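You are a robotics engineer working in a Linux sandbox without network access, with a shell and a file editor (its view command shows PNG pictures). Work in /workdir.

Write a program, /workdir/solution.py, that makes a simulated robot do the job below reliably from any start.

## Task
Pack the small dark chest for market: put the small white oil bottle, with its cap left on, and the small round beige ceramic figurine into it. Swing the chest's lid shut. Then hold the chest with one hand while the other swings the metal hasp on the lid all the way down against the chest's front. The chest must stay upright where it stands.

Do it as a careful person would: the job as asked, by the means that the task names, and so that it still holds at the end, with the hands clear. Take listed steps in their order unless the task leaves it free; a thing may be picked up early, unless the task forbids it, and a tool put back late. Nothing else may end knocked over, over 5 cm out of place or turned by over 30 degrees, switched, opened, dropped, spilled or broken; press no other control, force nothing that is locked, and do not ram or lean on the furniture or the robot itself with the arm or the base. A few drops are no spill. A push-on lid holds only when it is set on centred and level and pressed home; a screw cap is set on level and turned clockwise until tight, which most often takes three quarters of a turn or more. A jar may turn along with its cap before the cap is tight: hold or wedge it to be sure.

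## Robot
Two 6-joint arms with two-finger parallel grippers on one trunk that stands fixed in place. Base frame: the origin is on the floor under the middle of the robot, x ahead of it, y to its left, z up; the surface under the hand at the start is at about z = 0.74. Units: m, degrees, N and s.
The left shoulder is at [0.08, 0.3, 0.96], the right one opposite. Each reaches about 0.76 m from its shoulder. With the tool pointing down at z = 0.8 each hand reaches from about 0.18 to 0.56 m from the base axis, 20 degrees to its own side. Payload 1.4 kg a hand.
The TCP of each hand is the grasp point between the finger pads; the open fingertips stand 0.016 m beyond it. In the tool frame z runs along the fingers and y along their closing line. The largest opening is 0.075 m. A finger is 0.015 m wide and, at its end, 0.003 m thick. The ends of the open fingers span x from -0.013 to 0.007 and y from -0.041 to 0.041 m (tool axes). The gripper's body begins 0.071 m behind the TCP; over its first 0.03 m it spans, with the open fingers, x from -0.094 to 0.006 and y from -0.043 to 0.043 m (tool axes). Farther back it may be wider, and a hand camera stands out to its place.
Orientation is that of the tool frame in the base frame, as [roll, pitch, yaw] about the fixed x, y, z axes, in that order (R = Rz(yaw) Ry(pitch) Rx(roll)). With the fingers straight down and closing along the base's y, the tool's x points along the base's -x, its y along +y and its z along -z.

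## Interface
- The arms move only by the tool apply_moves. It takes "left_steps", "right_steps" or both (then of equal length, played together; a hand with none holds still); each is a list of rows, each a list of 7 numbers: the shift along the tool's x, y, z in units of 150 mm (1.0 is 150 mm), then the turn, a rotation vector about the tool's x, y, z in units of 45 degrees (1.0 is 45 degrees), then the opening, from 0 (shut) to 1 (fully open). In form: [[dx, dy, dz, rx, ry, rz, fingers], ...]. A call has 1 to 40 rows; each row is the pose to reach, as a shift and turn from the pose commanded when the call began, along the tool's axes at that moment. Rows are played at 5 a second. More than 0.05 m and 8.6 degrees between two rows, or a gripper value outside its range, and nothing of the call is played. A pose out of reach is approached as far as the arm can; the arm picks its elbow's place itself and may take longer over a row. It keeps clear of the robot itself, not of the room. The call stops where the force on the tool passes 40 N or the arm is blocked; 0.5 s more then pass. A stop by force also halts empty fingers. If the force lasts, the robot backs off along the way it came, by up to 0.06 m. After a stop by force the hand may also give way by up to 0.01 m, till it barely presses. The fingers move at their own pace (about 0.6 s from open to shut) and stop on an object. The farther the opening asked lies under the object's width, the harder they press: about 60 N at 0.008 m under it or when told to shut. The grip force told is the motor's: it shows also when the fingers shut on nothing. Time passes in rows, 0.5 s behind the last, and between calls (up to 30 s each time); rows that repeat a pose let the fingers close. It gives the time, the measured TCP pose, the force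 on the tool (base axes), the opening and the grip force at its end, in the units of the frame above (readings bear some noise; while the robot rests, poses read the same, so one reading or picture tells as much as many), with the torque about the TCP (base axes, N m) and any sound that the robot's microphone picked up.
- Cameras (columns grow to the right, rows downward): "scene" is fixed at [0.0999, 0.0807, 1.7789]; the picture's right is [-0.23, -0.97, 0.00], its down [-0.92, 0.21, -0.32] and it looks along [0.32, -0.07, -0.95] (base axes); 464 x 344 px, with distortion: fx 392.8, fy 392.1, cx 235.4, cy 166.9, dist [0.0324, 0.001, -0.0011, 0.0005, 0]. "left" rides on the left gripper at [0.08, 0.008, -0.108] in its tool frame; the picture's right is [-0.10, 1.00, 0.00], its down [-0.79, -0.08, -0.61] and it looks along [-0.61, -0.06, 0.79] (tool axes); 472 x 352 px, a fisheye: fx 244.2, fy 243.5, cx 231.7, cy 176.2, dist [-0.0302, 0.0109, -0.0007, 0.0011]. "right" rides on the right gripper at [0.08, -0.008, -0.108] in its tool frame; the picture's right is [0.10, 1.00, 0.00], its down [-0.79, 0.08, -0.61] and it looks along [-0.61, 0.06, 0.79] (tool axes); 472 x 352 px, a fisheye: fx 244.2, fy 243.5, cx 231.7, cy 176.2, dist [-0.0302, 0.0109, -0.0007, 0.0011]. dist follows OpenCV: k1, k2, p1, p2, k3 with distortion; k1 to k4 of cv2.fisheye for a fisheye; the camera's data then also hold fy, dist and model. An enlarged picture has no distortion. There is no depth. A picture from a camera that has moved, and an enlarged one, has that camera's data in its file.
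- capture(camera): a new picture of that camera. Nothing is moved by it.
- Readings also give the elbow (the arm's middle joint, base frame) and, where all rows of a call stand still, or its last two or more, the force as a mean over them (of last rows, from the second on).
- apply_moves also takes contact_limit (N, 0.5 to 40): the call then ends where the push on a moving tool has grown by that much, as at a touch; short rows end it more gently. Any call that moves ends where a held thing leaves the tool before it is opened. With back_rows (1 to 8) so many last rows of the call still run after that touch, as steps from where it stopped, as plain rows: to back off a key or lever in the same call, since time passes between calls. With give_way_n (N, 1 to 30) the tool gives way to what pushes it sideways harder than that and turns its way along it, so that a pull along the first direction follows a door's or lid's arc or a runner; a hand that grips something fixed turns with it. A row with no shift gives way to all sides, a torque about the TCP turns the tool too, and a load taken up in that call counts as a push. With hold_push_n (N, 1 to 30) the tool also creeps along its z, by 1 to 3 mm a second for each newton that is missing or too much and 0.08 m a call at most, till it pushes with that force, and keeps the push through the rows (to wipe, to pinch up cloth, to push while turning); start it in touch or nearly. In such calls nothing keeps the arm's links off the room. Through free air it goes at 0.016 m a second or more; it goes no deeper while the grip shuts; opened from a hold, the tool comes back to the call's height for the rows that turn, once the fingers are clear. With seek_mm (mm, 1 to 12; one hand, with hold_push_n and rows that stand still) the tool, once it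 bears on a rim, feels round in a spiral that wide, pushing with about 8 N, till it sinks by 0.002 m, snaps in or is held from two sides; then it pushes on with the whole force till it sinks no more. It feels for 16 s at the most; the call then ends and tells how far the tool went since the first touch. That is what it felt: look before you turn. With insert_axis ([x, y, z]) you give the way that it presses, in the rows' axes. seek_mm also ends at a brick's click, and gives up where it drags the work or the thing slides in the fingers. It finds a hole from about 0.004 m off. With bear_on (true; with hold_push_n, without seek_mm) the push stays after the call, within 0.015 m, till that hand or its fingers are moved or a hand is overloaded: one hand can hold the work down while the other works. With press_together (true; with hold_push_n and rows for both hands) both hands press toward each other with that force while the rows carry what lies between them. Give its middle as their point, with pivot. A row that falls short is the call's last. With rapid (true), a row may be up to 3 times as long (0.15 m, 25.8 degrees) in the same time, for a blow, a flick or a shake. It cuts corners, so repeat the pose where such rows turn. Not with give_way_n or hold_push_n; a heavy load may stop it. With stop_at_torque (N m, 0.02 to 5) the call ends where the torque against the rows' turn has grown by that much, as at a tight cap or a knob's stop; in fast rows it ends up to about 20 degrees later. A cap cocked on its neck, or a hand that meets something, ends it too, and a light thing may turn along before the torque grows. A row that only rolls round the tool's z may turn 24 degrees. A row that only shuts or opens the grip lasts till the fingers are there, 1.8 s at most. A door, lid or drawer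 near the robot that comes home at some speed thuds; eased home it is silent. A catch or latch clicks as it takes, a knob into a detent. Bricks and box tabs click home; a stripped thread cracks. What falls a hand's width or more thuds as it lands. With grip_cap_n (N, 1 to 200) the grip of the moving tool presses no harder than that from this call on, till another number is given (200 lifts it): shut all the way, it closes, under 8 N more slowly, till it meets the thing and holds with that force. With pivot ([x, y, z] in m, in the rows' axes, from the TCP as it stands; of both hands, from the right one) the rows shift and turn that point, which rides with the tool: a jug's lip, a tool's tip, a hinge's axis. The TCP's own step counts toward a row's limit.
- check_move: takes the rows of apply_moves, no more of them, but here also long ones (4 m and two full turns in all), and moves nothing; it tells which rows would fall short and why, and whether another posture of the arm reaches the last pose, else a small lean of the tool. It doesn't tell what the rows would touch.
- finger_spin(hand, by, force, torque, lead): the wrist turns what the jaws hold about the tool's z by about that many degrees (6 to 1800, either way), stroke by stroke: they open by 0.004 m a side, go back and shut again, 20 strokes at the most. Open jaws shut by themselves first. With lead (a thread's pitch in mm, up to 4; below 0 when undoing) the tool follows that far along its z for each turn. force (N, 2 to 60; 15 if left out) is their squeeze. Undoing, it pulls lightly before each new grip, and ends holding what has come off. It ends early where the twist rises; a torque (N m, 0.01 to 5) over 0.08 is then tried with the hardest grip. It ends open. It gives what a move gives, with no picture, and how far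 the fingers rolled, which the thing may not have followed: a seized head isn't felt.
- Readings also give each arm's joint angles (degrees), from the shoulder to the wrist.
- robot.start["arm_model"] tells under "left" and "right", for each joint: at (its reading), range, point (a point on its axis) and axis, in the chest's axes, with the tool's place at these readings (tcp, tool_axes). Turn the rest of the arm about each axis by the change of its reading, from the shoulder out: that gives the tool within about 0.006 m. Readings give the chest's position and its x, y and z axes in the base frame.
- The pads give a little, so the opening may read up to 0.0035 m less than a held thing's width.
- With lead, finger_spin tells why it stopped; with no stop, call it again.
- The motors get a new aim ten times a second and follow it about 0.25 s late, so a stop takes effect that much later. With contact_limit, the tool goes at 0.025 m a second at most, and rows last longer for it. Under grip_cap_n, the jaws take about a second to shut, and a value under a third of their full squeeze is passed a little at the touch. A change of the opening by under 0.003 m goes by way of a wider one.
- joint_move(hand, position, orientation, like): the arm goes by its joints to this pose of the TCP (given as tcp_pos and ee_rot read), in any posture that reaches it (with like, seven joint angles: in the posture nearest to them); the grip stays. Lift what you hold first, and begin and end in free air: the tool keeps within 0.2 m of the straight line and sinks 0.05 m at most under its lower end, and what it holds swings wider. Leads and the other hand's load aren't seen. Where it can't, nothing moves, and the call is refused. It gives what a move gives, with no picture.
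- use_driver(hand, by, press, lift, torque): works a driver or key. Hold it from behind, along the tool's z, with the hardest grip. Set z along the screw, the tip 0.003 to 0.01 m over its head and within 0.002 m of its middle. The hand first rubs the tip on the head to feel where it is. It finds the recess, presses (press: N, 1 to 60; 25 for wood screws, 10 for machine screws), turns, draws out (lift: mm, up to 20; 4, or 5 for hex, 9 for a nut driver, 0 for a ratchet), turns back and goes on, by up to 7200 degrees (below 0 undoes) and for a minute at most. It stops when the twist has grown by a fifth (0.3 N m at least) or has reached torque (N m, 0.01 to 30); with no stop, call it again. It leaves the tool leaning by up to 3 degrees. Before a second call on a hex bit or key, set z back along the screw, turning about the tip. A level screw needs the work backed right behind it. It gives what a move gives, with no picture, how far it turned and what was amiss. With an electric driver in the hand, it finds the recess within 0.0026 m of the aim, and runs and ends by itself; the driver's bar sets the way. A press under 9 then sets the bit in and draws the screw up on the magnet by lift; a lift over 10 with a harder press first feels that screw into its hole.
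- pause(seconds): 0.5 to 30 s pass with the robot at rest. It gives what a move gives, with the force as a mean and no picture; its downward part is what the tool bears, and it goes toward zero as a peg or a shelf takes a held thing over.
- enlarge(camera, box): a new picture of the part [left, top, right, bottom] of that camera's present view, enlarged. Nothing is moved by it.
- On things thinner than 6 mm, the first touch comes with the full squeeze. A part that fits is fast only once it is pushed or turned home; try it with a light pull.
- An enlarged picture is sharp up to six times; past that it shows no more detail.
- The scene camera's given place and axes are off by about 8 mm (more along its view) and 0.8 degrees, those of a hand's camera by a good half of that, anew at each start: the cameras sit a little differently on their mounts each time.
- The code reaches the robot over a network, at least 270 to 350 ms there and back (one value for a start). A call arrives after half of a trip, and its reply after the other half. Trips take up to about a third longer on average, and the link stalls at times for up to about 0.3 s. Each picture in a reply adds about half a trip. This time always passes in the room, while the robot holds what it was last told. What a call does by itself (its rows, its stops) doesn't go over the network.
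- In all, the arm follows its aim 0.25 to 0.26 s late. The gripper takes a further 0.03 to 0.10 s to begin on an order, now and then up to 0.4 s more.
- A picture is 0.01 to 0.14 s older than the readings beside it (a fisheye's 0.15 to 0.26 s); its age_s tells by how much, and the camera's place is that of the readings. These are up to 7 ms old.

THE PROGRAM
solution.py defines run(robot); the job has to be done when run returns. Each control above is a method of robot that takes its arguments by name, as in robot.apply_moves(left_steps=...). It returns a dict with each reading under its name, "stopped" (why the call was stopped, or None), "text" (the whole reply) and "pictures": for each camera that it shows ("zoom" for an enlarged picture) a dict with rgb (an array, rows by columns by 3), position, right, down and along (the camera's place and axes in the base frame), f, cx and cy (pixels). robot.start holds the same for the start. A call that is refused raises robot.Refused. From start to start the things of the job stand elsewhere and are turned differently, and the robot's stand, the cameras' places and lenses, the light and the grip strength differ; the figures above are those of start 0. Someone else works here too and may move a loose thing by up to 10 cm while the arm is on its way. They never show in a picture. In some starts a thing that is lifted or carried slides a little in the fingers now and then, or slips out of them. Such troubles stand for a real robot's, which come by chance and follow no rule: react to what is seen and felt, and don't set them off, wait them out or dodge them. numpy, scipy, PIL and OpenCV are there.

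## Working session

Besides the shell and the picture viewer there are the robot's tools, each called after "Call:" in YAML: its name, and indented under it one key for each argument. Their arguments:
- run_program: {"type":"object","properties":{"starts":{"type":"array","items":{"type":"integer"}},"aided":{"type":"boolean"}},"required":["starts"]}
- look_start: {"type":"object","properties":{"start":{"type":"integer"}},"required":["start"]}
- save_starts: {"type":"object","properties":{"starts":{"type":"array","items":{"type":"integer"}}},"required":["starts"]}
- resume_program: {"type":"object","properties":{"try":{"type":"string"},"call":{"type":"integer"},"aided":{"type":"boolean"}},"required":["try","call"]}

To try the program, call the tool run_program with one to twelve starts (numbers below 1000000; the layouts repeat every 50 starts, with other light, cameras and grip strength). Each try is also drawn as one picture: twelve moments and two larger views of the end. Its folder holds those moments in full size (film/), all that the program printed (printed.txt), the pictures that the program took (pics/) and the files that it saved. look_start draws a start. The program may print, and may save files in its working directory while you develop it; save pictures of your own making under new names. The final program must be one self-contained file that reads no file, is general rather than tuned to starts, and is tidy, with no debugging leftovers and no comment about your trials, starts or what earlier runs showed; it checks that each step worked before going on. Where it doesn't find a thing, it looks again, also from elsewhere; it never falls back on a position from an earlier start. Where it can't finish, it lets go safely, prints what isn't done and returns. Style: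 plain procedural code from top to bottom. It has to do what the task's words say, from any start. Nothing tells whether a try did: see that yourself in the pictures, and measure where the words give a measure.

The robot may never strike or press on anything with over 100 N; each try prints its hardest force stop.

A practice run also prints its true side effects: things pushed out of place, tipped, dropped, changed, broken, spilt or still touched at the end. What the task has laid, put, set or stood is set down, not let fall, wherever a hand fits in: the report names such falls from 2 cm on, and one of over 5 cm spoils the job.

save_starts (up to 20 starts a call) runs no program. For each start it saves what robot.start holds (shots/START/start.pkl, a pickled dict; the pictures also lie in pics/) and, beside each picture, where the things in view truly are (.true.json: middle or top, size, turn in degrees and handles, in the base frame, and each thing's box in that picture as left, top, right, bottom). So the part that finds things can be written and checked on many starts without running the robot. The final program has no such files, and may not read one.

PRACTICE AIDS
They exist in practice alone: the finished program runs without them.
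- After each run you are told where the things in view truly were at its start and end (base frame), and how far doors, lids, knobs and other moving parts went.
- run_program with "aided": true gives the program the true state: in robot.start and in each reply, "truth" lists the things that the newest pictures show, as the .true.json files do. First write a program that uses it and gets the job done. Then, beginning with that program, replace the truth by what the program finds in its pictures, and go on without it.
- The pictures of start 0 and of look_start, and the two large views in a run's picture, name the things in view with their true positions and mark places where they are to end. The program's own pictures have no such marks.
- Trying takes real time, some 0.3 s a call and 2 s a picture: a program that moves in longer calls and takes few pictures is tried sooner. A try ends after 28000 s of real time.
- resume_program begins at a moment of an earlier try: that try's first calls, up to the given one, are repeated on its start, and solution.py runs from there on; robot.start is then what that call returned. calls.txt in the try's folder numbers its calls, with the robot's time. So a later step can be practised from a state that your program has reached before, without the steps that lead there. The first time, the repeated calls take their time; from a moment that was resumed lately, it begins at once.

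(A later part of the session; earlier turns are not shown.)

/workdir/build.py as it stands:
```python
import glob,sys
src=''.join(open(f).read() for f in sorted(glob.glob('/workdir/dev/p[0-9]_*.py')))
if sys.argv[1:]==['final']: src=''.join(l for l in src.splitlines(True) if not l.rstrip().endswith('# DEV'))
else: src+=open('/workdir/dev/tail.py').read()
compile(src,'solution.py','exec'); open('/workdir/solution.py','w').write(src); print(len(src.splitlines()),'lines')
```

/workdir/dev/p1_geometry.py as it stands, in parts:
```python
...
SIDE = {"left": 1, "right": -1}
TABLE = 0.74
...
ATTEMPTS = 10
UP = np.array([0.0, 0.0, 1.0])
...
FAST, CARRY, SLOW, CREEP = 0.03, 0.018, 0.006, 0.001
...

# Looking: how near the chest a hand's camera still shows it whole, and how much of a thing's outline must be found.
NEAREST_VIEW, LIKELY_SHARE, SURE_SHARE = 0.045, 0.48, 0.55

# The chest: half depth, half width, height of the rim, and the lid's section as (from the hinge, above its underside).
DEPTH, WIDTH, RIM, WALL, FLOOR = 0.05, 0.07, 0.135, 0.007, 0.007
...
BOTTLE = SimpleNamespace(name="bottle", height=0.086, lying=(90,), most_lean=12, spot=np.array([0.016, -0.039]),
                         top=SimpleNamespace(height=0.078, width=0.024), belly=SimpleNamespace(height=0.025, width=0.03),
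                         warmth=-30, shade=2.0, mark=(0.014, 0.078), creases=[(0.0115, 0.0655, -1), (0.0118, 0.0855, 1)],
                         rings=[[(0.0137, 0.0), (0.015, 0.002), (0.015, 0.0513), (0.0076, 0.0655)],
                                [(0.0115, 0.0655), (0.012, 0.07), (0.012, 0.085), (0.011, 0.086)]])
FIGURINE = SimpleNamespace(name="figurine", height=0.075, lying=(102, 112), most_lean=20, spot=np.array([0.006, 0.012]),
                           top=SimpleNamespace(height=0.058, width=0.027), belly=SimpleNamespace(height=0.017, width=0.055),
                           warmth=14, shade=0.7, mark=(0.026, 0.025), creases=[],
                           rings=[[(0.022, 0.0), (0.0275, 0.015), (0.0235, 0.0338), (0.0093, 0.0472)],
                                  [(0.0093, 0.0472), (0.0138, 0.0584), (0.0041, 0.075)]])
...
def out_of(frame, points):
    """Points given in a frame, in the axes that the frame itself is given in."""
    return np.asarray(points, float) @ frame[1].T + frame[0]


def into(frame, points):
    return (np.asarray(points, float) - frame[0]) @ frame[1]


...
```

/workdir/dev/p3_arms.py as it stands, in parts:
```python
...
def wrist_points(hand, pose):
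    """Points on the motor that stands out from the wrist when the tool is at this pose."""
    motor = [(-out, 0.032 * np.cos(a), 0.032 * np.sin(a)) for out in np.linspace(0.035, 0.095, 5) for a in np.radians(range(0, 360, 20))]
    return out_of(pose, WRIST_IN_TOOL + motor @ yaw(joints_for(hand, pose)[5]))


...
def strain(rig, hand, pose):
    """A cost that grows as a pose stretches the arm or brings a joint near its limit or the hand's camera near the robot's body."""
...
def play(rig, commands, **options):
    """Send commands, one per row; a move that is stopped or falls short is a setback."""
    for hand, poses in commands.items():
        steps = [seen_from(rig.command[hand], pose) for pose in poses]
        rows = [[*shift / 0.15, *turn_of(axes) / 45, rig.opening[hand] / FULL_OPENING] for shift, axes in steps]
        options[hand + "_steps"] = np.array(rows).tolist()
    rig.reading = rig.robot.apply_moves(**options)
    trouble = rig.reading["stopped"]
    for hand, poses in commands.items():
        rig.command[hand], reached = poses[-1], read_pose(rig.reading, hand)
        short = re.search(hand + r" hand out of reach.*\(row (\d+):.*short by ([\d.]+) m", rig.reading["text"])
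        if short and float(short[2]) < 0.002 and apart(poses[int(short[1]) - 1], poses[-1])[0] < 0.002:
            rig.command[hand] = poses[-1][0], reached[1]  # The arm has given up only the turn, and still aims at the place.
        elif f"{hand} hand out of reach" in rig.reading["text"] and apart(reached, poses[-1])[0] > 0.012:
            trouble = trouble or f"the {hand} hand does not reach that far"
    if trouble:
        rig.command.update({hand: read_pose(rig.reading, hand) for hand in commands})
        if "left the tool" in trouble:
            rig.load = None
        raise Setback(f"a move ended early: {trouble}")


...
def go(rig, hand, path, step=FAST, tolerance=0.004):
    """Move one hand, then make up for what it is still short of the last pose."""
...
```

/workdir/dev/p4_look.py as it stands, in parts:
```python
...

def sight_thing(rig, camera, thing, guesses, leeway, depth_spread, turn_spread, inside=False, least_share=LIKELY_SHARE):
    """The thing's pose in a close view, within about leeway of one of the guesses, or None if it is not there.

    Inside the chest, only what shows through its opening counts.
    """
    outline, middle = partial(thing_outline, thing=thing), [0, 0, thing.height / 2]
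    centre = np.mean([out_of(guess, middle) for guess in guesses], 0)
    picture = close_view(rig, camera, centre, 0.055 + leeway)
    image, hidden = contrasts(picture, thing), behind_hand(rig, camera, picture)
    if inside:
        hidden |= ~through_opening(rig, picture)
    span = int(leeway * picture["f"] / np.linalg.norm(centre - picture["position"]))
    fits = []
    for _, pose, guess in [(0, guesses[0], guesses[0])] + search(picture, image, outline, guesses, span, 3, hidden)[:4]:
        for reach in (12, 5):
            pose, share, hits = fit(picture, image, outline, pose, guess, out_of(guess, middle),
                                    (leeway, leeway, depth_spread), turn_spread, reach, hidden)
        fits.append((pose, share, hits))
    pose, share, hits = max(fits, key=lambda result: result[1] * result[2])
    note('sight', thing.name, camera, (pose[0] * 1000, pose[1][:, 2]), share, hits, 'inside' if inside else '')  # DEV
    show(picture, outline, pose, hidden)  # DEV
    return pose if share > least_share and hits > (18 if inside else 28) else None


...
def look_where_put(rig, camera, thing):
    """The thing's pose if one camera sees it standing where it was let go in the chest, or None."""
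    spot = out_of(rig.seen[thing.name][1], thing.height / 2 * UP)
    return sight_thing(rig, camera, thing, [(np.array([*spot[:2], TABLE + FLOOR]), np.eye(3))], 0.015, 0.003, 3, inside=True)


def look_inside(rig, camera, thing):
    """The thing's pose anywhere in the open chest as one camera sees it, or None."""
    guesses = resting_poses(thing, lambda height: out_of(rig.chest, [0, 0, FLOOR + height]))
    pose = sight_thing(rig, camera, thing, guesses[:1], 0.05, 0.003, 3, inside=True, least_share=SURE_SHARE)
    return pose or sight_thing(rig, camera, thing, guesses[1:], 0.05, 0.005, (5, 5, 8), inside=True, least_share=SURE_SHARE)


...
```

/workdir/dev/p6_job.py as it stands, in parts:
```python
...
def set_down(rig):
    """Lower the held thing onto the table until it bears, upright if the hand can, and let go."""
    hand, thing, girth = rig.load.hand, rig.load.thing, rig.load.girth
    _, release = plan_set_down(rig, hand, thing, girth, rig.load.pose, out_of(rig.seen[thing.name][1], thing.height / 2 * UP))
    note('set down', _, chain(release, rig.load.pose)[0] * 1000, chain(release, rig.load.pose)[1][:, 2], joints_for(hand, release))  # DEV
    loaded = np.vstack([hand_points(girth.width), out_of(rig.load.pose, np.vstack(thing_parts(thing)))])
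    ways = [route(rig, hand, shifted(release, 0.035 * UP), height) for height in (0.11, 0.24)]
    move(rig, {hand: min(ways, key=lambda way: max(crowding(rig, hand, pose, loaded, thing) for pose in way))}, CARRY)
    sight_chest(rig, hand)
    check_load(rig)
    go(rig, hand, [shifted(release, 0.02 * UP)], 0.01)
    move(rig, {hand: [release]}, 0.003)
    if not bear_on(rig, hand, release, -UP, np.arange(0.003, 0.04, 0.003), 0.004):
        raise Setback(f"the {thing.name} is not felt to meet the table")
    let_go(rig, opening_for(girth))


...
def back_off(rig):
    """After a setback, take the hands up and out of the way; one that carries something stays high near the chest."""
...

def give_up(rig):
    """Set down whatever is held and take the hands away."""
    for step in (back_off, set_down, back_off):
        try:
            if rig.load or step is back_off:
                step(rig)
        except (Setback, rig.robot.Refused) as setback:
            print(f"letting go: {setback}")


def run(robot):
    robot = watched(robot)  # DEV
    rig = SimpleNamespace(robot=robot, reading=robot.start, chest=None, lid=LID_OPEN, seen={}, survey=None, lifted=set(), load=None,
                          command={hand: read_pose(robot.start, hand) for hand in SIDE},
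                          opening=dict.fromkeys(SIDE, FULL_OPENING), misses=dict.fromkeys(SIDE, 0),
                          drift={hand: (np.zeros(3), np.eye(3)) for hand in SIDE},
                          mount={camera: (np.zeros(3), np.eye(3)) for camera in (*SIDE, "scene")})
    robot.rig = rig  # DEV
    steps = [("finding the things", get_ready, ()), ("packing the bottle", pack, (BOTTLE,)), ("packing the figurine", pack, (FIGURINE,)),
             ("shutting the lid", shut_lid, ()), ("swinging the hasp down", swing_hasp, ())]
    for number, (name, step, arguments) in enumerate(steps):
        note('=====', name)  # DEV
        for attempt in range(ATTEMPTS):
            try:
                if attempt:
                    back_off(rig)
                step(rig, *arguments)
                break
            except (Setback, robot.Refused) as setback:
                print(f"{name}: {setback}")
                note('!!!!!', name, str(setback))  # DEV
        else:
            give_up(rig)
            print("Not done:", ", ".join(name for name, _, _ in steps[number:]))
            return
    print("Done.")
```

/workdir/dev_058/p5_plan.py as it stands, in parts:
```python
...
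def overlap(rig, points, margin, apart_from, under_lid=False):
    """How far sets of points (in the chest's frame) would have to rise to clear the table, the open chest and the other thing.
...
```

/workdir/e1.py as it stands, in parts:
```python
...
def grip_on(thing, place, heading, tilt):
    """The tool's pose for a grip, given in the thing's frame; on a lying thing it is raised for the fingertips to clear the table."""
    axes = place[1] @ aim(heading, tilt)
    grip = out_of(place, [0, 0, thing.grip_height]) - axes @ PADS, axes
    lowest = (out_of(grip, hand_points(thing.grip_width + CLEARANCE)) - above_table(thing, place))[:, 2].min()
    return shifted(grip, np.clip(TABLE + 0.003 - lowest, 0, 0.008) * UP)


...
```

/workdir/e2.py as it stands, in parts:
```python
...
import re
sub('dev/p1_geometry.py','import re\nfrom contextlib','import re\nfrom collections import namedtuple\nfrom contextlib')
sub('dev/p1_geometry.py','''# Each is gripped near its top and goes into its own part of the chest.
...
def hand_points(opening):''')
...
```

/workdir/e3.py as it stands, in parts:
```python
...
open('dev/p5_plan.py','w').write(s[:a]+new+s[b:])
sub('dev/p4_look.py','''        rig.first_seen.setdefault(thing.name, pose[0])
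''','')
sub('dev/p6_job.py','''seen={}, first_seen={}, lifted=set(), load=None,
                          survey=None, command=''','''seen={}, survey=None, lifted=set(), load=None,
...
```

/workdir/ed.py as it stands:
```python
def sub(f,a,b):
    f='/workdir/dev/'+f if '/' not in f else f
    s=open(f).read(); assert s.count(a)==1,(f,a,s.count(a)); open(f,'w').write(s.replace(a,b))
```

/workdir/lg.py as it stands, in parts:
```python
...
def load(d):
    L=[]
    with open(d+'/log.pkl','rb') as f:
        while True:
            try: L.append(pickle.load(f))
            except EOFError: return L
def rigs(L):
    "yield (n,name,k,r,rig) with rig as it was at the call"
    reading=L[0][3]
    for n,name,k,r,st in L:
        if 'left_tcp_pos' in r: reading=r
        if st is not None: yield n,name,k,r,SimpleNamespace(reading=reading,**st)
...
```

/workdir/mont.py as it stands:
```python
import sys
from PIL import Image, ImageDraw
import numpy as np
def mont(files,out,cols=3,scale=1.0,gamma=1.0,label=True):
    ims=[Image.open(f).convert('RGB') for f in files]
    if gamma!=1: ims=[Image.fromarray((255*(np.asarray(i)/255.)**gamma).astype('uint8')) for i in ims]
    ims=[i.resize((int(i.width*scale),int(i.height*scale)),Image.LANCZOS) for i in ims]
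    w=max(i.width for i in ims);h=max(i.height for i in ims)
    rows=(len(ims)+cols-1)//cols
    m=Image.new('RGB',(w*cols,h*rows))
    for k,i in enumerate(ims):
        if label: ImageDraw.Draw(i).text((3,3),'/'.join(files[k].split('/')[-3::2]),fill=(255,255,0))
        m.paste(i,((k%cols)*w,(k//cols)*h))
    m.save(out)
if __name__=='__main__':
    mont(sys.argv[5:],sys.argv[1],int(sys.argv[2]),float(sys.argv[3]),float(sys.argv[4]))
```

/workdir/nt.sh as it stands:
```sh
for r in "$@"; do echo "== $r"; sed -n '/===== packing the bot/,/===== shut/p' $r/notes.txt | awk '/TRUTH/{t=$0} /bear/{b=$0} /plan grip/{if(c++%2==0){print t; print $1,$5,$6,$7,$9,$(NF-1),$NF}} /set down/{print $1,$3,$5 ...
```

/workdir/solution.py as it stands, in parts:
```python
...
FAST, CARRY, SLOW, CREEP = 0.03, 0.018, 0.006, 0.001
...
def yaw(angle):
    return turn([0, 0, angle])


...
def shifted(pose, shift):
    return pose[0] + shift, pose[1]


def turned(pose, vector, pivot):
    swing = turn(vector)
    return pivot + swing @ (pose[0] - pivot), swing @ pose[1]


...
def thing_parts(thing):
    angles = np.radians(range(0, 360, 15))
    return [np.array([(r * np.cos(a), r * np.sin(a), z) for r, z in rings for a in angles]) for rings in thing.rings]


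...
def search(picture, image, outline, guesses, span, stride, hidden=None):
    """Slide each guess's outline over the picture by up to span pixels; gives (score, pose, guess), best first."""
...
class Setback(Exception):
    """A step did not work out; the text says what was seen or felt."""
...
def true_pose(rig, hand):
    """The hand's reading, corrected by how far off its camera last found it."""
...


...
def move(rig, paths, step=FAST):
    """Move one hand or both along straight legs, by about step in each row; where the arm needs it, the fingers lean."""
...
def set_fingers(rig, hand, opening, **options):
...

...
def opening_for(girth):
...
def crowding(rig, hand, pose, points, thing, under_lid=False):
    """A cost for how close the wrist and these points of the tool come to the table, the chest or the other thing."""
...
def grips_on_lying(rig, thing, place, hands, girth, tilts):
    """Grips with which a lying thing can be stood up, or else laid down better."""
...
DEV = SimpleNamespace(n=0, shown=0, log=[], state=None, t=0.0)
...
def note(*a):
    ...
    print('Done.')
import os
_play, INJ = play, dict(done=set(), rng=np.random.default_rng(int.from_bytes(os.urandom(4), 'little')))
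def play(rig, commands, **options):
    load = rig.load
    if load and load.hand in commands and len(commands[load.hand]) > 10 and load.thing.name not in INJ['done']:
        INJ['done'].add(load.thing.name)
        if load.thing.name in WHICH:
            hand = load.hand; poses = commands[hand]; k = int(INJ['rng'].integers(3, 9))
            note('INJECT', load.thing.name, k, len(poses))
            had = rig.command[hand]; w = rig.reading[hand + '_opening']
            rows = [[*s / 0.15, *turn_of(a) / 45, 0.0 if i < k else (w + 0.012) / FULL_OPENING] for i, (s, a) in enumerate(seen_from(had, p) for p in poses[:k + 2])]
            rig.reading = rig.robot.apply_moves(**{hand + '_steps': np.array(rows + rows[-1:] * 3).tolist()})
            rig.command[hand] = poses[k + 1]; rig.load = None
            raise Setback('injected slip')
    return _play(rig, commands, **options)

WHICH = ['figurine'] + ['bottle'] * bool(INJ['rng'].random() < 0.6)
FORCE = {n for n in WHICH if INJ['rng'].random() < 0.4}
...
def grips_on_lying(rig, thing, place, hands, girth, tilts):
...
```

```bash
cd /workdir && python3 - <<'E'
from ed import sub
sub('dev/p1_geometry.py','''# Looking: how near the chest a hand's camera still shows it whole, and how much of a thing's outline must be found.
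NEAREST_VIEW, LIKELY_SHARE, SURE_SHARE = 0.045, 0.48, 0.55
''','''# Looking: how near the chest a hand's camera still shows it whole, and the share and number of a thing's outline points
# that must be found where it is half hidden, where it is expected, and anywhere else.
NEAREST_VIEW = 0.045
GLIMPSED, LIKELY, SURE = (0.48, 18), (0.48, 28), (0.55, 28)
''')
f='dev/p4_look.py'
sub(f,'least_share=LIKELY_SHARE','least=LIKELY')
sub(f,'share > least_share and hits > (18 if inside else 28)','share > least[0] and hits > least[1]')
s=open(f).read(); open(f,'w').write(s.replace('least_share=SURE_SHARE','least=SURE'))
sub(f,'''    spot = out_of(rig.seen[thing.name][1], thing.height / 2 * UP)
    return sight_thing(rig, camera, thing, [(np.array([*spot[:2], TABLE + FLOOR]), np.eye(3))], 0.015, 0.003, 3, inside=True)
''','''    x, y, _ = out_of(rig.seen[thing.name][1], thing.height / 2 * UP)
    return sight_thing(rig, camera, thing, [(np.array([x, y, TABLE + FLOOR]), np.eye(3))], 0.015, 0.003, 3, inside=True, least=GLIMPSED)
''')
sub('dev/p3_arms.py','''    trouble = rig.reading["stopped"]
''','''    trouble = rig.reading["stopped"]
    if re.search("heard:.*crash", rig.reading["text"]):
        trouble, rig.breakage = f"{trouble or 'on the way'}; something was heard to break", True
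''') if False else None
sub('dev/p3_arms.py','''    if trouble:
        rig.command.update(''','''    if re.search("heard:.*crash", rig.reading["text"]):
        rig.broken, rig.load, trouble = True, None, "something was heard to break"
    if trouble:
        rig.command.update(''')
f='dev/p6_job.py'
s=open(f).read()
a=s.index('        for attempt in range(ATTEMPTS)'); b=s.index('            give_up(rig)\n')
s=s[:a]+'        if not carry_out(rig, name, partial(step, rig, *arguments)):\n'+s[b:]
s=s.replace('def run(robot):','''def carry_out(rig, name, step):
    """Try a step anew after each setback, unless something has broken. Tells whether it got done."""
    for attempt in range(ATTEMPTS):
        try:
            if attempt:
                back_off(rig)
            step(rig)
            return True
        except (Setback, rig.robot.Refused) as setback:
            print(f"{name}: {setback}")
            note('!!!!!', name, str(setback))  # DEV
            if rig.broken:
                break
    return False


def run(robot):''').replace('partial(step, rig, *arguments)','step')
a=s.index('    steps = [('); b=s.index("        note('====='")
s=s[:a]+'''    steps = [("finding the things", get_ready),
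             ("packing the bottle", partial(pack, thing=BOTTLE)),
             ("packing the figurine", partial(pack, thing=FIGURINE)),
             ("shutting the lid", shut_lid),
             ("swinging the hasp down", swing_hasp)]
    for number, (name, step) in enumerate(steps):
'''+s[b:]
s=s.replace('for name, _, _ in steps','for name, _ in steps').replace('''load=None,
                          command=''','''load=None,
                          broken=False, command=''')
open(f,'w').write(s)
E
python3 build.py; tail -22 dev/p6_job.py; cat > t73.py <<'E'
from lg import *
import solution as N
L=load('runs/064_start505'); rig=list(rigs(L))[-8][4]
rig.seen={'figurine':(N.FIGURINE,rig.seen['figurine'][1])}; thing,place=rig.seen['figurine']
print(into(rig.chest,place[0]),place[1][:,2])
for g in (thing.top,thing.belly):
  for t in [*range(20,161,10),*range(-20,-161,-10)]:
    o=N.grips_on_lying(rig,thing,place,SIDE,g,[t])
    if o: print(g.height,t,o[0][:2])
E
python3 t73.py
```

```text
1564 lines


def run(robot):
    robot = watched(robot)  # DEV
    rig = SimpleNamespace(robot=robot, reading=robot.start, chest=None, lid=LID_OPEN, seen={}, survey=None, lifted=set(), load=None,
                          broken=False, command={hand: read_pose(robot.start, hand) for hand in SIDE},
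                          opening=dict.fromkeys(SIDE, FULL_OPENING), misses=dict.fromkeys(SIDE, 0),
                          drift={hand: (np.zeros(3), np.eye(3)) for hand in SIDE},
                          mount={camera: (np.zeros(3), np.eye(3)) for camera in (*SIDE, "scene")})
    robot.rig = rig  # DEV
    steps = [("finding the things", get_ready),
             ("packing the bottle", partial(pack, thing=BOTTLE)),
             ("packing the figurine", partial(pack, thing=FIGURINE)),
             ("shutting the lid", shut_lid),
             ("swinging the hasp down", swing_hasp)]
    for number, (name, step) in enumerate(steps):
        note('=====', name)  # DEV
        if not carry_out(rig, name, step):
            give_up(rig)
            print("Not done:", ", ".join(name for name, _ in steps[number:]))
            return
    print("Done.")
[0.0572736  0.11068291 0.02997128] [ 0.94132912 -0.26584246 -0.20791169]
```

```bash
cd /workdir && cat >> t73.py <<'E'
for g in (thing.top,thing.belly):
  for t in (100,115,130,140,150):
    print(g.height,t,' '.join('%d:%.2f/%.0f'%(l,strain(rig,'left',G),1000*overlap(rig,into(rig.chest,np.vstack([out_of(G,hand_points(opening_for(g))),wrist_points('left',G)])),0.004,thing)) for l in (-40,-32,-24,-16,16,24,32,40) for G in [grip_on(thing,g,place,l,t)]))
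E
python3 t73.py
```

```text
[0.0572736  0.11068291 0.02997128] [ 0.94132912 -0.26584246 -0.20791169]
0.058 100 -40:4.76/204 -32:4.76/210 -24:4.76/215 -16:4.76/222 16:4.79/234 24:4.81/231 32:4.83/230 40:4.87/234
0.058 115 -40:4.72/207 -32:4.72/211 -24:4.72/215 -16:4.73/222 16:4.73/231 24:4.73/228 32:4.73/231 40:4.73/232
0.058 130 -40:0.02/208 -32:0.03/212 -24:0.05/216 -16:1.10/222 16:4.72/229 24:4.72/229 32:4.72/228 40:4.72/230
0.058 140 -40:0.00/208 -32:0.00/212 -24:0.00/217 -16:0.00/222 16:0.00/229 24:0.00/227 32:0.00/229 40:0.01/231
0.058 150 -40:0.00/208 -32:0.00/212 -24:0.00/216 -16:0.00/222 16:0.00/230 24:0.00/228 32:0.00/229 40:0.00/229
0.017 100 -40:4.77/191 -32:4.77/197 -24:4.77/206 -16:4.77/214 16:4.80/235 24:4.82/234 32:4.86/231 40:4.91/242
0.017 115 -40:4.72/192 -32:4.72/197 -24:4.72/206 -16:4.73/214 16:4.73/236 24:4.73/232 32:4.73/229 40:4.73/232
0.017 130 -40:0.00/193 -32:0.00/198 -24:0.00/206 -16:0.00/216 16:0.00/236 24:0.01/232 32:0.01/230 40:0.01/231
0.017 140 -40:0.00/193 -32:0.00/198 -24:0.00/206 -16:0.00/216 16:0.00/237 24:0.00/231 32:0.00/230 40:0.00/231
0.017 150 -40:0.00/193 -32:0.00/198 -24:0.00/206 -16:0.00/216 16:0.00/237 24:0.00/232 32:0.00/229 40:0.00/230
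```

```bash
cd /workdir && cat > mkinj2.py <<'E'
import os,sys
os.system('python3 build.py')
open('solution.py','a').write('''
import os
RNG = np.random.default_rng(int.from_bytes(os.urandom(4), 'little'))
TODO = {'figurine'} | ({'bottle'} if RNG.random() < 0.4 else set())
_put_in = put_in
def put_in(rig):
    load = rig.load
    if load.thing.name not in TODO: return _put_in(rig)
    TODO.discard(load.thing.name); hand = load.hand; tool = true_pose(rig, hand)
    pts = np.vstack([hand_points(0.06), out_of(load.pose, np.vstack(thing_parts(load.thing)))])
    for _ in range(300):
        pose = turned(shifted(tool, 0.005 * UP), 55 * yaw(RNG.uniform(0, 360))[:, 0], tool[0])
        if strain(rig, hand, pose) < 0.1 and crowding(rig, hand, pose, pts, load.thing) < 0.01: break
    else: return _put_in(rig)
    move(rig, {hand: [pose]}, CARRY); set_fingers(rig, hand, 0.06); rig.load = None
    raise Setback('injected slip')
''')
E
python3 mkinj2.py
```

```text
1564 lines
```

Call:
run_program:
  starts: [145,555,502,94,98,461]
  aided: true

```text
start 145: the program ran to its end; ended at 351 s after 163 calls; force stops 0; side effects: none; picture: runs/065_start145/film.png
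truly, at the start (base frame, m): cream hen figurine middle [0.432, 0.197, 0.777], turned 127.0 degrees; small dark chest middle [0.416, 0.075, 0.807], turned -90.0 degrees; small oil bottle middle [0.382, -0.095, 0.781], turned -90.0 degrees; chest lid middle [0.5, 0.075, 0.922], turned to 100.0 degrees (shut 0.0, open 100.0); chest hasp middle [0.522, 0.075, 1.0], turned to 120.0 degrees (shut 0.0, open 120.0); wire bow middle [0.598, 0.3, 0.75], turned -90.0 degrees; lid middle [0.382, -0.095, 0.818], turned -90.0 degrees; marker pen middle [0.58, -0.195, 0.749], turned -82.0 degrees; top wax paper sheet middle [0.664, -0.593, 0.741]; middle wax paper sheet middle [0.663, -0.595, 0.741]; bottom wax paper sheet middle [0.662, -0.597, 0.74]; second fondant slice middle [0.4, 0.735, 0.784], turned -90.0 degrees; front end fondant slice middle [0.36, 0.735, 0.784], turned -90.0 degrees; third fondant slice middle [0.44, 0.735, 0.784], turned -90.0 degrees
truly, at the end (base frame, m): small dark chest middle [0.414, 0.076, 0.807], turned -90.0 degrees; chest lid middle [0.42, 0.076, 0.896], turned to -0.0 degrees (shut 0.0, open 100.0); chest hasp middle [0.364, 0.076, 0.854], turned to -0.0 degrees (shut 0.0, open 120.0); kitchen scale middle [0.39, -0.735, 0.749], turned -90.0 degrees; kitchen scale tare button middle [0.314, -0.79, 0.759], slid to -0.0 (shut 0.0, open 0.002); wire bow middle [0.598, 0.3, 0.75], turned -90.0 degrees
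truly, parts that move: chest lid turns from 0 (shut) to 100 (open) degrees: 100 at the start, -0 to 100 on the way, -0 at the end; chest hasp turns from 0 (shut) to 120 (open) degrees: 120 at the start, -0 to 120 on the way, -0 at the end; taped carton front flap turns from 0 (shut) to 150 (open) degrees: -0 at the start, -0 to -0 on the way, -0 at the end; taped carton right flap turns from 0 (shut) to 150 (open) degrees: -0 at the start, -0 to -0 on the way, -0 at the end; kitchen scale tare button slides from 0 (shut) to 2 (open) mm: -0 at the start, -0 to -0 on the way, -0 at the end
packing the figurine: injected slip
packing the figurine: the figurine is no longer where it was seen
Done.

start 555: the program ran to its end; ended at 492 s after 229 calls; force stops 0; side effects: none; picture: runs/065_start555/film.png
truly, at the start (base frame, m): cream hen figurine middle [0.52, 0.105, 0.777], turned 90.0 degrees; small dark chest middle [0.489, -0.015, 0.807], turned -97.0 degrees; small oil bottle middle [0.453, -0.17, 0.781], turned -90.0 degrees; chest lid middle [0.573, -0.026, 0.922], turned to 100.0 degrees (shut 0.0, open 100.0); chest hasp middle [0.594, -0.029, 1.0], turned to 120.0 degrees (shut 0.0, open 120.0); lid middle [0.453, -0.17, 0.818], turned -90.0 degrees; wire bow middle [0.598, 0.3, 0.75], turned -90.0 degrees; marker pen middle [0.651, -0.27, 0.749], turned -82.0 degrees; top wax paper sheet middle [0.664, -0.593, 0.741]; middle wax paper sheet middle [0.663, -0.595, 0.741]; bottom wax paper sheet middle [0.662, -0.597, 0.74]; second fondant slice middle [0.4, 0.735, 0.784], turned -90.0 degrees
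truly, at the end (base frame, m): small dark chest middle [0.486, -0.017, 0.807], turned -98.0 degrees; chest lid middle [0.492, -0.017, 0.896], turned to -0.0 degrees (shut 0.0, open 100.0); chest hasp middle [0.437, -0.01, 0.854], turned to -0.0 degrees (shut 0.0, open 120.0); kitchen scale middle [0.39, -0.735, 0.749], turned -90.0 degrees; kitchen scale tare button middle [0.314, -0.79, 0.759], slid to -0.0 (shut 0.0, open 0.002)
truly, parts that move: chest lid turns from 0 (shut) to 100 (open) degrees: 100 at the start, -0 to 100 on the way, -0 at the end; chest hasp turns from 0 (shut) to 120 (open) degrees: 120 at the start, -0 to 120 on the way, -0 at the end; kitchen scale tare button slides from 0 (shut) to 2 (open) mm: -0 at the start, -0 to -0 on the way, -0 at the end; opened carton front flap turns from 0 (shut) to 150 (open) degrees: -0 at the start, -0 to -0 on the way, -0 at the end; opened carton left flap turns from 0 (shut) to 150 (open) degrees: -0 at the start, -0 to -0 on the way, -0 at the end; taped carton front flap turns from 0 (shut) to 150 (open) degrees: -0 at the start, -0 to -0 on the way, -0 at the end; opened carton right flap turns from 0 (shut) to 150 (open) degrees: -0 at the start, -0 to -0 on the way, -0 at the end; opened carton torn flap turns from 0 (shut) to 150 (open) degrees: -0 at the start, -0 to -0 on the way, -0 at the end
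packing the figurine: injected slip
the figurine was let go in the chest and is nowhere outside it, but the walls hide it
Done.

start 502: the program ran to its end; ended at 431 s after 216 calls; force stops 1, the hardest at 40 N; side effects: none; picture: runs/065_start502/film.png
truly, at the start (base frame, m): cream hen figurine middle [0.466, 0.138, 0.777], turned 156.0 degrees; small dark chest middle [0.405, -0.05, 0.807], turned -90.0 degrees; small oil bottle middle [0.371, -0.22, 0.781], turned -90.0 degrees; chest lid middle [0.489, -0.05, 0.922], turned to 100.0 degrees (shut 0.0, open 100.0); chest hasp middle [0.511, -0.05, 1.0], turned to 120.0 degrees (shut 0.0, open 120.0); lid middle [0.371, -0.22, 0.818], turned -90.0 degrees; marker pen middle [0.569, -0.32, 0.749], turned -82.0 degrees; wire bow middle [0.648, 0.25, 0.75], turned -90.0 degrees; front end fondant slice middle [0.41, 0.685, 0.784], turned -90.0 degrees; second fondant slice middle [0.45, 0.685, 0.784], turned -90.0 degrees; third fondant slice middle [0.49, 0.685, 0.784], turned -90.0 degrees; rear end fondant slice middle [0.53, 0.685, 0.784], turned -90.0 degrees; green plastic board middle [0.49, 0.685, 0.746], turned -90.0 degrees
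truly, at the end (base frame, m): small dark chest middle [0.405, -0.051, 0.807], turned -90.0 degrees; chest lid middle [0.411, -0.051, 0.896], turned to -0.0 degrees (shut 0.0, open 100.0); chest hasp middle [0.355, -0.051, 0.854], turned to -0.0 degrees (shut 0.0, open 120.0); green plastic board middle [0.49, 0.685, 0.746], turned -90.0 degrees; rear end fondant slice middle [0.53, 0.685, 0.784], turned -90.0 degrees; kitchen scale middle [0.44, -0.785, 0.749], turned -90.0 degrees; marker pen middle [0.569, -0.32, 0.749], turned -82.0 degrees
truly, parts that move: chest lid turns from 0 (shut) to 100 (open) degrees: 100 at the start, -0 to 100 on the way, -0 at the end; chest hasp turns from 0 (shut) to 120 (open) degrees: 120 at the start, -0 to 120 on the way, -0 at the end; kitchen scale tare button slides from 0 (shut) to 2 (open) mm: -0 at the start, -0 to -0 on the way, -0 at the end; opened carton front flap turns from 0 (shut) to 150 (open) degrees: -0 at the start, -0 to -0 on the way, -0 at the end; opened carton left flap turns from 0 (shut) to 150 (open) degrees: -0 at the start, -0 to -0 on the way, -0 at the end
packing the figurine: injected slip
packing the figurine: a move ended early: stopped in row 2 (left hand): the force on the tool passed its limit at 40 N (the readings are from after the stop); the commanded pose is now the measured one
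Done.

start 94: the program ran to its end; ended at 351 s after 172 calls; force stops 0; side effects: none; picture: runs/065_start94/film.png
truly, at the start (base frame, m): cream hen figurine middle [0.412, 0.238, 0.777], turned 90.0 degrees; small dark chest middle [0.466, 0.071, 0.807], turned -90.0 degrees; small oil bottle middle [0.432, -0.099, 0.781], turned -90.0 degrees; chest lid middle [0.55, 0.071, 0.922], turned to 100.0 degrees (shut 0.0, open 100.0); chest hasp middle [0.572, 0.071, 1.0], turned to 120.0 degrees (shut 0.0, open 120.0); lid middle [0.432, -0.099, 0.818], turned -90.0 degrees; wire bow middle [0.648, 0.3, 0.75], turned -90.0 degrees; marker pen middle [0.63, -0.199, 0.749], turned -82.0 degrees
truly, at the end (base frame, m): small dark chest middle [0.465, 0.071, 0.807], turned -90.0 degrees; chest lid middle [0.471, 0.071, 0.896], turned to -0.0 degrees (shut 0.0, open 100.0); chest hasp middle [0.416, 0.071, 0.854], turned to -0.0 degrees (shut 0.0, open 120.0); kitchen scale middle [0.44, -0.735, 0.749], turned -90.0 degrees; green plastic board middle [0.49, 0.735, 0.746], turned -90.0 degrees
truly, parts that move: chest lid turns from 0 (shut) to 100 (open) degrees: 100 at the start, -0 to 100 on the way, -0 at the end; chest hasp turns from 0 (shut) to 120 (open) degrees: 120 at the start, -0 to 120 on the way, -0 at the end; kitchen scale tare button slides from 0 (shut) to 2 (open) mm: -0 at the start, -0 to -0 on the way, -0 at the end; taped carton front flap turns from 0 (shut) to 150 (open) degrees: -0 at the start, -0 to -0 on the way, -0 at the end; taped carton right flap turns from 0 (shut) to 150 (open) degrees: -0 at the start, -0 to -0 on the way, -0 at the end
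packing the figurine: the figurine is no longer where it was seen
packing the figurine: injected slip
Done.

start 98: the program ran to its end; ended at 368 s after 172 calls; force stops 0; side effects: none; picture: runs/065_start98/film.png
truly, at the start (base frame, m): cream hen figurine middle [0.426, 0.139, 0.777], turned 140.0 degrees; small dark chest middle [0.476, -0.019, 0.807], turned -42.0 degrees; small oil bottle middle [0.585, -0.15, 0.781], turned -45.0 degrees; chest lid middle [0.533, 0.043, 0.922], turned to 100.0 degrees (shut 0.0, open 100.0); chest hasp middle [0.547, 0.059, 1.0], turned to 120.0 degrees (shut 0.0, open 120.0); wire bow middle [0.458, 0.387, 0.75], turned -45.0 degrees; lid middle [0.585, -0.15, 0.818], turned -45.0 degrees; taped carton front flap middle [0.656, 0.621, 0.985], turned to -0.0 degrees (shut 0.0, open 150.0)
truly, at the end (base frame, m): small dark chest middle [0.477, -0.023, 0.807], turned -42.0 degrees; chest lid middle [0.481, -0.018, 0.896], turned to -0.0 degrees (shut 0.0, open 100.0); chest hasp middle [0.443, -0.059, 0.854], turned to -0.0 degrees (shut 0.0, open 120.0); wire bow middle [0.458, 0.387, 0.75], turned -45.0 degrees; taped carton front flap middle [0.656, 0.621, 0.985], turned to -0.0 degrees (shut 0.0, open 150.0)
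truly, parts that move: chest lid turns from 0 (shut) to 100 (open) degrees: 100 at the start, -0 to 100 on the way, -0 at the end; chest hasp turns from 0 (shut) to 120 (open) degrees: 120 at the start, -0 to 120 on the way, -0 at the end; taped carton front flap turns from 0 (shut) to 150 (open) degrees: -0 at the start, -0 to -0 on the way, -0 at the end
packing the figurine: injected slip
Done.

start 461: the program ran to its end; ended at 431 s after 213 calls; force stops 0; side effects: none; picture: runs/065_start461/film.png
truly, at the start (base frame, m): cream hen figurine middle [0.489, 0.253, 0.777], turned -82.0 degrees; small dark chest middle [0.432, 0.05, 0.807], turned -90.0 degrees; small oil bottle middle [0.398, -0.12, 0.781], turned -90.0 degrees; chest lid middle [0.516, 0.05, 0.922], turned to 100.0 degrees (shut 0.0, open 100.0); chest hasp middle [0.538, 0.05, 1.0], turned to 120.0 degrees (shut 0.0, open 120.0); lid middle [0.398, -0.12, 0.818], turned -90.0 degrees; marker pen middle [0.596, -0.22, 0.749], turned -82.0 degrees; wire bow middle [0.648, 0.35, 0.75], turned -90.0 degrees; kitchen scale middle [0.44, -0.685, 0.749], turned -90.0 degrees; top wax paper sheet middle [0.714, -0.543, 0.741]; middle wax paper sheet middle [0.713, -0.545, 0.741]; bottom wax paper sheet middle [0.712, -0.547, 0.74]
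truly, at the end (base frame, m): small dark chest middle [0.432, 0.052, 0.807], turned -91.0 degrees; chest lid middle [0.438, 0.052, 0.896], turned to -0.0 degrees (shut 0.0, open 100.0); chest hasp middle [0.382, 0.052, 0.854], turned to -0.0 degrees (shut 0.0, open 120.0); kitchen scale tare button middle [0.364, -0.74, 0.759], slid to -0.0 (shut 0.0, open 0.002); kitchen scale middle [0.44, -0.685, 0.749], turned -90.0 degrees; green plastic board middle [0.49, 0.785, 0.746], turned -90.0 degrees
truly, parts that move: chest lid turns from 0 (shut) to 100 (open) degrees: 100 at the start, -0 to 100 on the way, -0 at the end; chest hasp turns from 0 (shut) to 120 (open) degrees: 120 at the start, 0 to 120 on the way, -0 at the end; kitchen scale tare button slides from 0 (shut) to 2 (open) mm: -0 at the start, -0 to -0 on the way, -0 at the end; taped carton front flap turns from 0 (shut) to 150 (open) degrees: -0 at the start, -0 to -0 on the way, -0 at the end; opened carton left flap turns from 0 (shut) to 150 (open) degrees: -0 at the start, -0 to -0 on the way, -0 at the end
packing the figurine: injected slip
Done.
```

```bash
cd /workdir && bash nt.sh runs/065*
```

```text
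== runs/065_start145
11 bottle left 0.078, 0.00747 -50.6 25
37 TRUTH chest [421.0 75.0 740.0] yaw 0.0 tilt 0 bottle [-1.0 -29.0 48.0] tilt 0 fig [11.0 122.0 37.0] tilt 0
46 figurine left 0.058, 0.0296 -73.8 45
59 TRUTH fig [51.0 137.0 37.0] tilt 0
67 figurine left 0.058, 0.0272 -55.3 40
72 !!!!! packing the figurine the figurine is no longer where it was seen
71 TRUTH fig [49.0 212.0 37.0] tilt 0
79 figurine left 0.058, 0.0226 0.261 30
116 TRUTH chest [420.0 76.0 740.0] yaw 0.0 tilt 0 bottle [-1.0 -30.0 48.0] tilt 0 fig [4.0 18.0 44.0] tilt 0
== runs/065_start461
11 bottle left 0.078, 0.00837 -51.5 25
40 TRUTH bottle [0.0 -31.0 48.0] tilt 0
49 figurine left 0.058, 0.0173 -6.06 40
64 TRUTH fig [76.0 221.0 20.0] tilt 112
71 figurine left 0.058, 0.165 38.1 18
85 set 0.164 [405.5 393.7 [0.388 -0.898 -0.208]
91 bear left 3 [0.1 0.7 11.1] [-3.1 0.3 11.1]
92 TRUTH fig [-9.0 299.0 22.0] tilt 103
99 figurine left 0.058, 0.0187 112 32
110 set 0.0145 [418.2 349.3 [0.020 0.138 0.990]
117 bear left 3 [-0.0 0.4 4.0] [-2.7 0.7 2.8]
118 TRUTH fig [-4.0 297.0 37.0] tilt 0
125 figurine left 0.058, 0.0174 7.59 40
161 TRUTH fig [-9.0 18.0 44.0] tilt 0
== runs/065_start502
11 bottle left 0.078, 0.0154 -59.7 40
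41 TRUTH chest [411.0 -50.0 740.0] yaw 0.0 tilt 0 bottle [-3.0 -35.0 48.0] tilt 0 fig [55.0 188.0 37.0] tilt 0
49 figurine left 0.058, 0.017 -22.6 40
63 TRUTH fig [90.0 195.0 22.0] tilt 103
70 figurine left 0.058, 0.165 2.08 28
84 set 0.165 [404.5 206.8 [0.414 0.886 -0.208]
92 bear left 9 [-1.2 0.8 5.1] [-4.4 0.9 9.0]
93 STOP stopped in row 2 (left hand): the force on the tool passed its limit at 40 N (the readings are from after the stop); the c
93 !!!!! packing the figurine a move ended early: stopped in row 2 (left hand): the force on the tool passed its limit at 40 N (th
93 TRUTH fig [20.0 292.0 20.0] tilt 112
100 figurine left 0.058, 0.0194 -114 42
111 set 0.0107 [459.3 239.7 [0.017 0.007 1.000]
119 bear left 3 [0.8 -0.9 4.1] [-3.7 -1.2 4.1]
120 TRUTH fig [62.0 289.0 37.0] tilt 0
127 figurine left 0.058, 0.017 -8.89 40
164 TRUTH fig [2.0 12.0 44.0] tilt 0
== runs/065_start555
11 bottle right 0.078, 0.0151 17.6 45
45 TRUTH bottle [-3.9 -8.8 22.0] tilt 90
70 figurine left 0.058, 0.0352 -83.4 40
83 TRUTH fig [45.2 116.1 37.0] tilt 0
91 figurine left 0.058, 0.0385 -83.3 45
132 TRUTH bottle [-1.4 -12.5 22.0] tilt 90 fig [-19.9 39.6 49.0] tilt 46
== runs/065_start94
11 bottle left 0.078, 0.0103 -47.6 25
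41 TRUTH bottle [-3.0 -35.0 48.0] tilt 0
50 figurine left 0.058, 0.0161 -9.9 30
55 !!!!! packing the figurine the figurine is no longer where it was seen
54 TRUTH fig [-45.0 115.0 37.0] tilt 0
62 figurine left 0.058, 0.0198 -77.5 40
75 TRUTH fig [8.0 142.0 37.0] tilt 0
83 figurine left 0.058, 0.0183 -41.7 40
122 TRUTH fig [3.0 11.0 44.0] tilt 0
== runs/065_start98
18 bottle right 0.078, 0.015 15.8 40
51 TRUTH chest [480.1 -14.6 740.0] yaw 47.0 tilt 0 bottle [11.1 -36.0 48.0] tilt 0 fig [75.5 144.3 37.0] tilt 0
60 figurine right 0.058, 0.0221 50.3 35
76 TRUTH fig [94.8 89.9 37.0] tilt 0
84 figurine left 0.058, 0.0669 -53.8 50
122 TRUTH fig [0.2 15.3 44.0] tilt 0
```

```bash
cd /workdir && python3 lg.py runs/065_start502 89 93; awk '$1>=88 && $1<=93' runs/065_start502/notes.txt | grep TRUTH | sed 's/  */ /g'; awk '$1>=20 && $1<=46' runs/065_start555/notes.txt | sed 's/  */ /g' | cut -c1-130; python3 mont.py /tmp/a.png 4 0.7 1 $(ls runs/065_start555/v0[34]*.jpg | awk -F'/v' '$2+0<=46' | tail -4)
```

```text
89 left 8 t 162.1 [ 24.1 311.6  19.1]   65/ 29 F [-1.7, 0.9, 1.6] o 0.0251 [-15.  34. 100.  37.  30. -75.]
90 left 2 t 163.3 [ 25.1 312.1  18.7]   65/ 28 F [-2.8, 0.7, 1.4] o 0.0251 [-15.  34. 100.  37.  30. -74.]
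91 left 2 t 164.6 [ 24.8 310.5  18.1]   65/ 29 F [-0.2, 0.0, 5.0] o 0.0251 [-15.  34. 100.  37.  30. -75.]
92 left 3 t 166.0 [ 25.2 312.   17.1]   65/ 29 F [-4.4, 0.9, 9.0] o 0.0251 [-15.  34. 100.  37.  30. -74.]
93 left 6 t 167.2 [ 28.5 310.6  12.3]   63/ 29 F [-0.6, 0.0, 1.3] o 0.0533 [-15.  35. 100.  34.  30. -75.]
88 t160 TRUTH fig [16.0 290.0 44.0] tilt 98
89 t162 TRUTH fig [17.0 289.0 24.0] tilt 98
93 t167 TRUTH fig [20.0 292.0 20.0] tilt 112
20 t34 TRUTH bottle [-23.0 -157.2 42.0] tilt 1
20 t34 gripped 0.0228 [52.8 -0.2 60.0] [-0.712 -0.001 -0.702]
21 t36 TRUTH bottle [-27.7 -159.8 68.0] tilt 2
22 t36 sight bottle right ([447.4 -181.2 769.0] [-0.045 0.001 0.999]) 0.833 60 
22 t36 held [-0.978 -1.400 -1.691] [-0.667 0.015 -0.745] 0.0228
23 t43 TRUTH bottle [10.2 -25.2 215.0] tilt 4
24 t43 sight chest right [0.4 6.0 -2.0] [1.223 0.902 0.522] 0.882 71.4
25 t45 TRUTH bottle [11.5 -36.1 195.0] tilt 2
26 t47 TRUTH bottle [11.7 -37.1 198.0] tilt 2
27 t48 TRUTH bottle [16.1 -32.5 208.0] tilt 3
28 t50 TRUTH bottle [14.3 -33.8 206.0] tilt 3
28 t50 go right [-0.1 0.5 4.0] 0.432 2
29 t50 sight chest right [-2.7 -3.3 -1.2] [0.372 -1.554 -0.132] 0.887 61.2
30 t50 sight bottle right ([506.1 -56.6 906.9] [-0.050 -0.048 0.998]) 0.608 45 
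30 t50 held [0.780 0.235 0.801] [-0.689 0.019 -0.724] 0.0228
30 t50 release [16.0 -31.0 17.3] -26.6 43.6
31 t53 TRUTH bottle [16.3 -33.5 178.0] tilt 1
32 t54 TRUTH bottle [18.1 -32.3 182.0] tilt 1
32 t54 go right [-0.430 -0.081 -1.539] 0.411 1
33 t54 sight chest right [3.2 0.7 -0.0] [-0.605 0.924 -0.328] 0.865 66.6
34 t58 TRUTH bottle [16.0 -31.6 136.0] tilt 2
34 t58 go right [-1.113 -0.040 -0.896] 0.476 0
35 t58 TRUTH bottle [15.0 -31.7 135.0] tilt 2
35 t58 sight chest right [0.943 0.340 0.111] [0.414 0.822 0.296] 0.814 79.8
36 t60 TRUTH bottle [16.1 -32.5 95.0] tilt 1
36 t60 go right [-1.470 0.800 -1.485] 0.655 0
37 t60 sight chest right [-0.693 -1.551 0.888] [-0.636 -1.014 -1.280] 0.796 74
38 t63 TRUTH bottle [13.0 -31.9 65.0] tilt 3
39 t64 TRUTH bottle [15.0 -31.7 64.0] tilt 2
40 t65 TRUTH bottle [16.9 -30.4 67.0] tilt 2
40 t65 go right [-0.663 1.349 -0.196] 0.159 2
41 t65 sight chest right [0.257 -0.198 -0.868] [0.110 0.873 0.274] 0.856 56.5
42 t67 TRUTH bottle [17.1 -32.4 56.0] tilt 2
42 t67 go right [-1.206 -0.249 -0.464] 0.389 0
43 t67 sight chest right [0.690 -0.805 -0.441] [0.224 0.040 0.034] 0.904 56
43 t67 letgo bottle
44 t70 TRUTH chest [493.0 -16.7 740.0] yaw -7.0 tilt 0 bottle [16.7 -20.4 50.0] tilt 15 fig [12.0 124.1 37.0] tilt 0
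45 t74 TRUTH bottle [-3.9 -8.8 22.0] tilt 90
46 t74 sight chest right [2.1 2.8 0.0] [0.065 -0.224 0.871] 0.793 77.7
```

View /tmp/a.png

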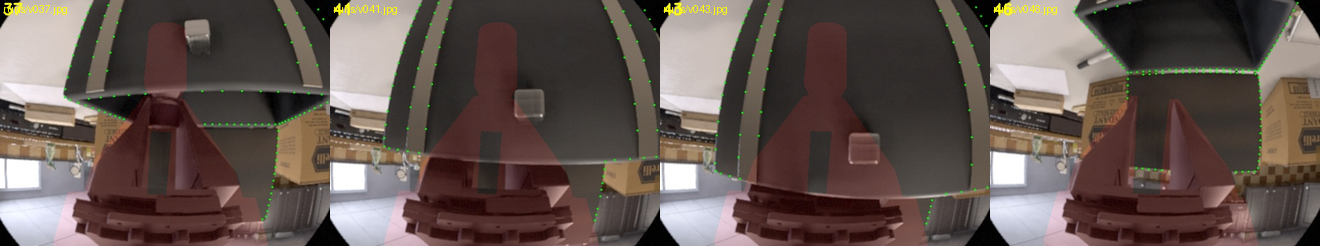

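```bash
cd /workdir && python3 - <<'E'
from ed import sub
sub('dev/p6_job.py','''is not felt to meet the table")
''','''is not felt to meet the table")
    move(rig, {hand: [shifted(true_pose(rig, hand), 0.002 * UP)]}, SLOW)
''')
sub('dev/p6_job.py','until it bears, upright if the hand can, and let go.','until it bears, upright if the hand can, then ease off and let go.')
E
python3 build.py; cat > t74.py <<'E'
import glob,re
for f in sorted(glob.glob('runs/05[3-9]*/notes.txt')+glob.glob('runs/06*/notes.txt')):
    L=open(f).read().split('\n'); out=[]
    try: i=[k for k,l in enumerate(L) if 'letgo bottle' in l][-1]
    except IndexError: continue
    g=lambda l: re.search(r'bottle (\[.*?\] tilt \d+)',l)
    before=[g(l)[1] for l in L[:i] if 'TRUTH' in l and g(l)][-1]
    after=[g(l)[1] for l in L[i:i+4] if 'TRUTH' in l and g(l)]
    rel=[l for l in L[:i] if ' release ' in l]
    hand=[l.split()[3] for l in L[:i] if ' go ' in l][-1]
    if rel and after and (max(int(a.split()[-1]) for a in after)>3 or float(before.split()[2][:-1])>53): print(f[5:-10],hand,rel[-1].split('release')[1],'|',before,'|',[a.split()[-1] for a in after],'chest' if any('TRUTH chest' in l for l in L[i:i+2]) else '')
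E
python3 t74.py; ls runs/05[3-9]*/notes.txt runs/06*/notes.txt | wc -l
```

```text
1565 lines
055_start409 right  [16.0 -31.0 22.2] -31.6 44 | [19.5 -31.7 61.0] tilt 1 | ['0'] 
055_start413 left  [20.0 -31.0 19.9] -18.9 43.8 | [21.0 -31.0 58.0] tilt 1 | ['0'] 
055_start414 right  [20.0 -31.0 16.5] -12.7 42.7 | [20.7 -33.0 54.0] tilt 2 | ['0'] 
055_start416 right  [16.0 -31.0 20.7] -8.08 42.7 | [17.9 -34.2 59.0] tilt 2 | ['0'] chest
055_start418 left  [13.2 -30.0 26.9] -28.1 49.1 | [14.0 -31.8 67.0] tilt 6 | ['0'] 
055_start422 right  [16.0 -31.0 20.9] -18.9 44 | [18.0 -32.0 60.0] tilt 1 | ['0', '0'] chest
055_start424 right  [20.0 -31.0 18.5] -16.7 44 | [21.4 -31.5 57.0] tilt 1 | ['0', '0'] 
056_start430 right  [16.0 -31.0 18.2] -14.9 43.4 | [16.7 -32.6 56.0] tilt 2 | ['0'] 
056_start435 left  [13.2 -30.0 21.3] -20.8 47.1 | [18.0 -31.0 58.0] tilt 7 | ['0'] 
056_start437 right  [16.0 -31.0 28.7] -10.5 47.2 | [17.0 -31.0 66.0] tilt 3 | ['4', '0'] chest
056_start452 right  [0.0 -31.0 21.1] 90.5 23.2 | [-0.0 -28.0 58.0] tilt 1 | ['4', '0'] 
056_start455 right  [16.0 -31.0 15.7] -26.6 42.3 | [18.2 -33.3 54.0] tilt 1 | ['0'] 
056_start457 right  [-0.0 -35.0 19.2] 89.6 24.4 | [2.0 -34.0 58.0] tilt 1 | ['0'] 
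056_start483 left  [16.0 -31.0 30.4] -19 50.9 | [19.0 -32.0 71.0] tilt 3 | ['0'] 
057_start506 left  [16.0 -31.0 22.4] -62.4 43.5 | [16.9 -31.9 61.0] tilt 1 | ['2', '0'] chest
057_start509 right  [16.0 -31.0 18.9] -30.5 43.8 | [17.6 -32.1 56.0] tilt 1 | ['0'] chest
057_start510 right  [16.0 -31.0 19.6] -7.63 42.4 | [18.1 -35.8 56.0] tilt 4 | ['2', '0'] chest
057_start517 right  [16.0 -31.0 25.0] -18.5 39.2 | [15.6 -31.3 61.0] tilt 1 | ['0'] chest
057_start527 right  [16.0 -31.0 22.2] -16.2 42.9 | [17.8 -31.7 60.0] tilt 1 | ['0', '0'] chest
057_start531 left  [20.0 -31.0 17.1] -20.2 44.1 | [22.0 -32.0 56.0] tilt 1 | ['0'] chest
057_start532 left  [18.8 -32.0 24.5] -11.5 46.1 | [17.3 -32.1 63.0] tilt 1 | ['0'] chest
064_start452 right  [0.0 -35.0 23.0] 93.5 24.1 | [1.0 -33.0 62.0] tilt 1 | ['3', '0'] 
064_start505 left  [18.8 -32.0 14.2] -26.6 46.4 | [17.1 -32.4 55.0] tilt 3 | ['0'] 
064_start91 right  [20.0 -31.0 18.6] -19.7 43.7 | [23.0 -35.0 60.0] tilt 1 | ['0', '0'] chest
065_start555 right  [16.0 -31.0 17.3] -26.6 43.6 | [17.1 -32.4 56.0] tilt 2 | ['15', '90'] chest
52
```

```bash
cd /workdir && sed -i 's/55 \* yaw/68 * yaw/; s/< 0.4 else/< 1 else/' mkinj2.py && python3 mkinj2.py
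```

```text
1565 lines
```

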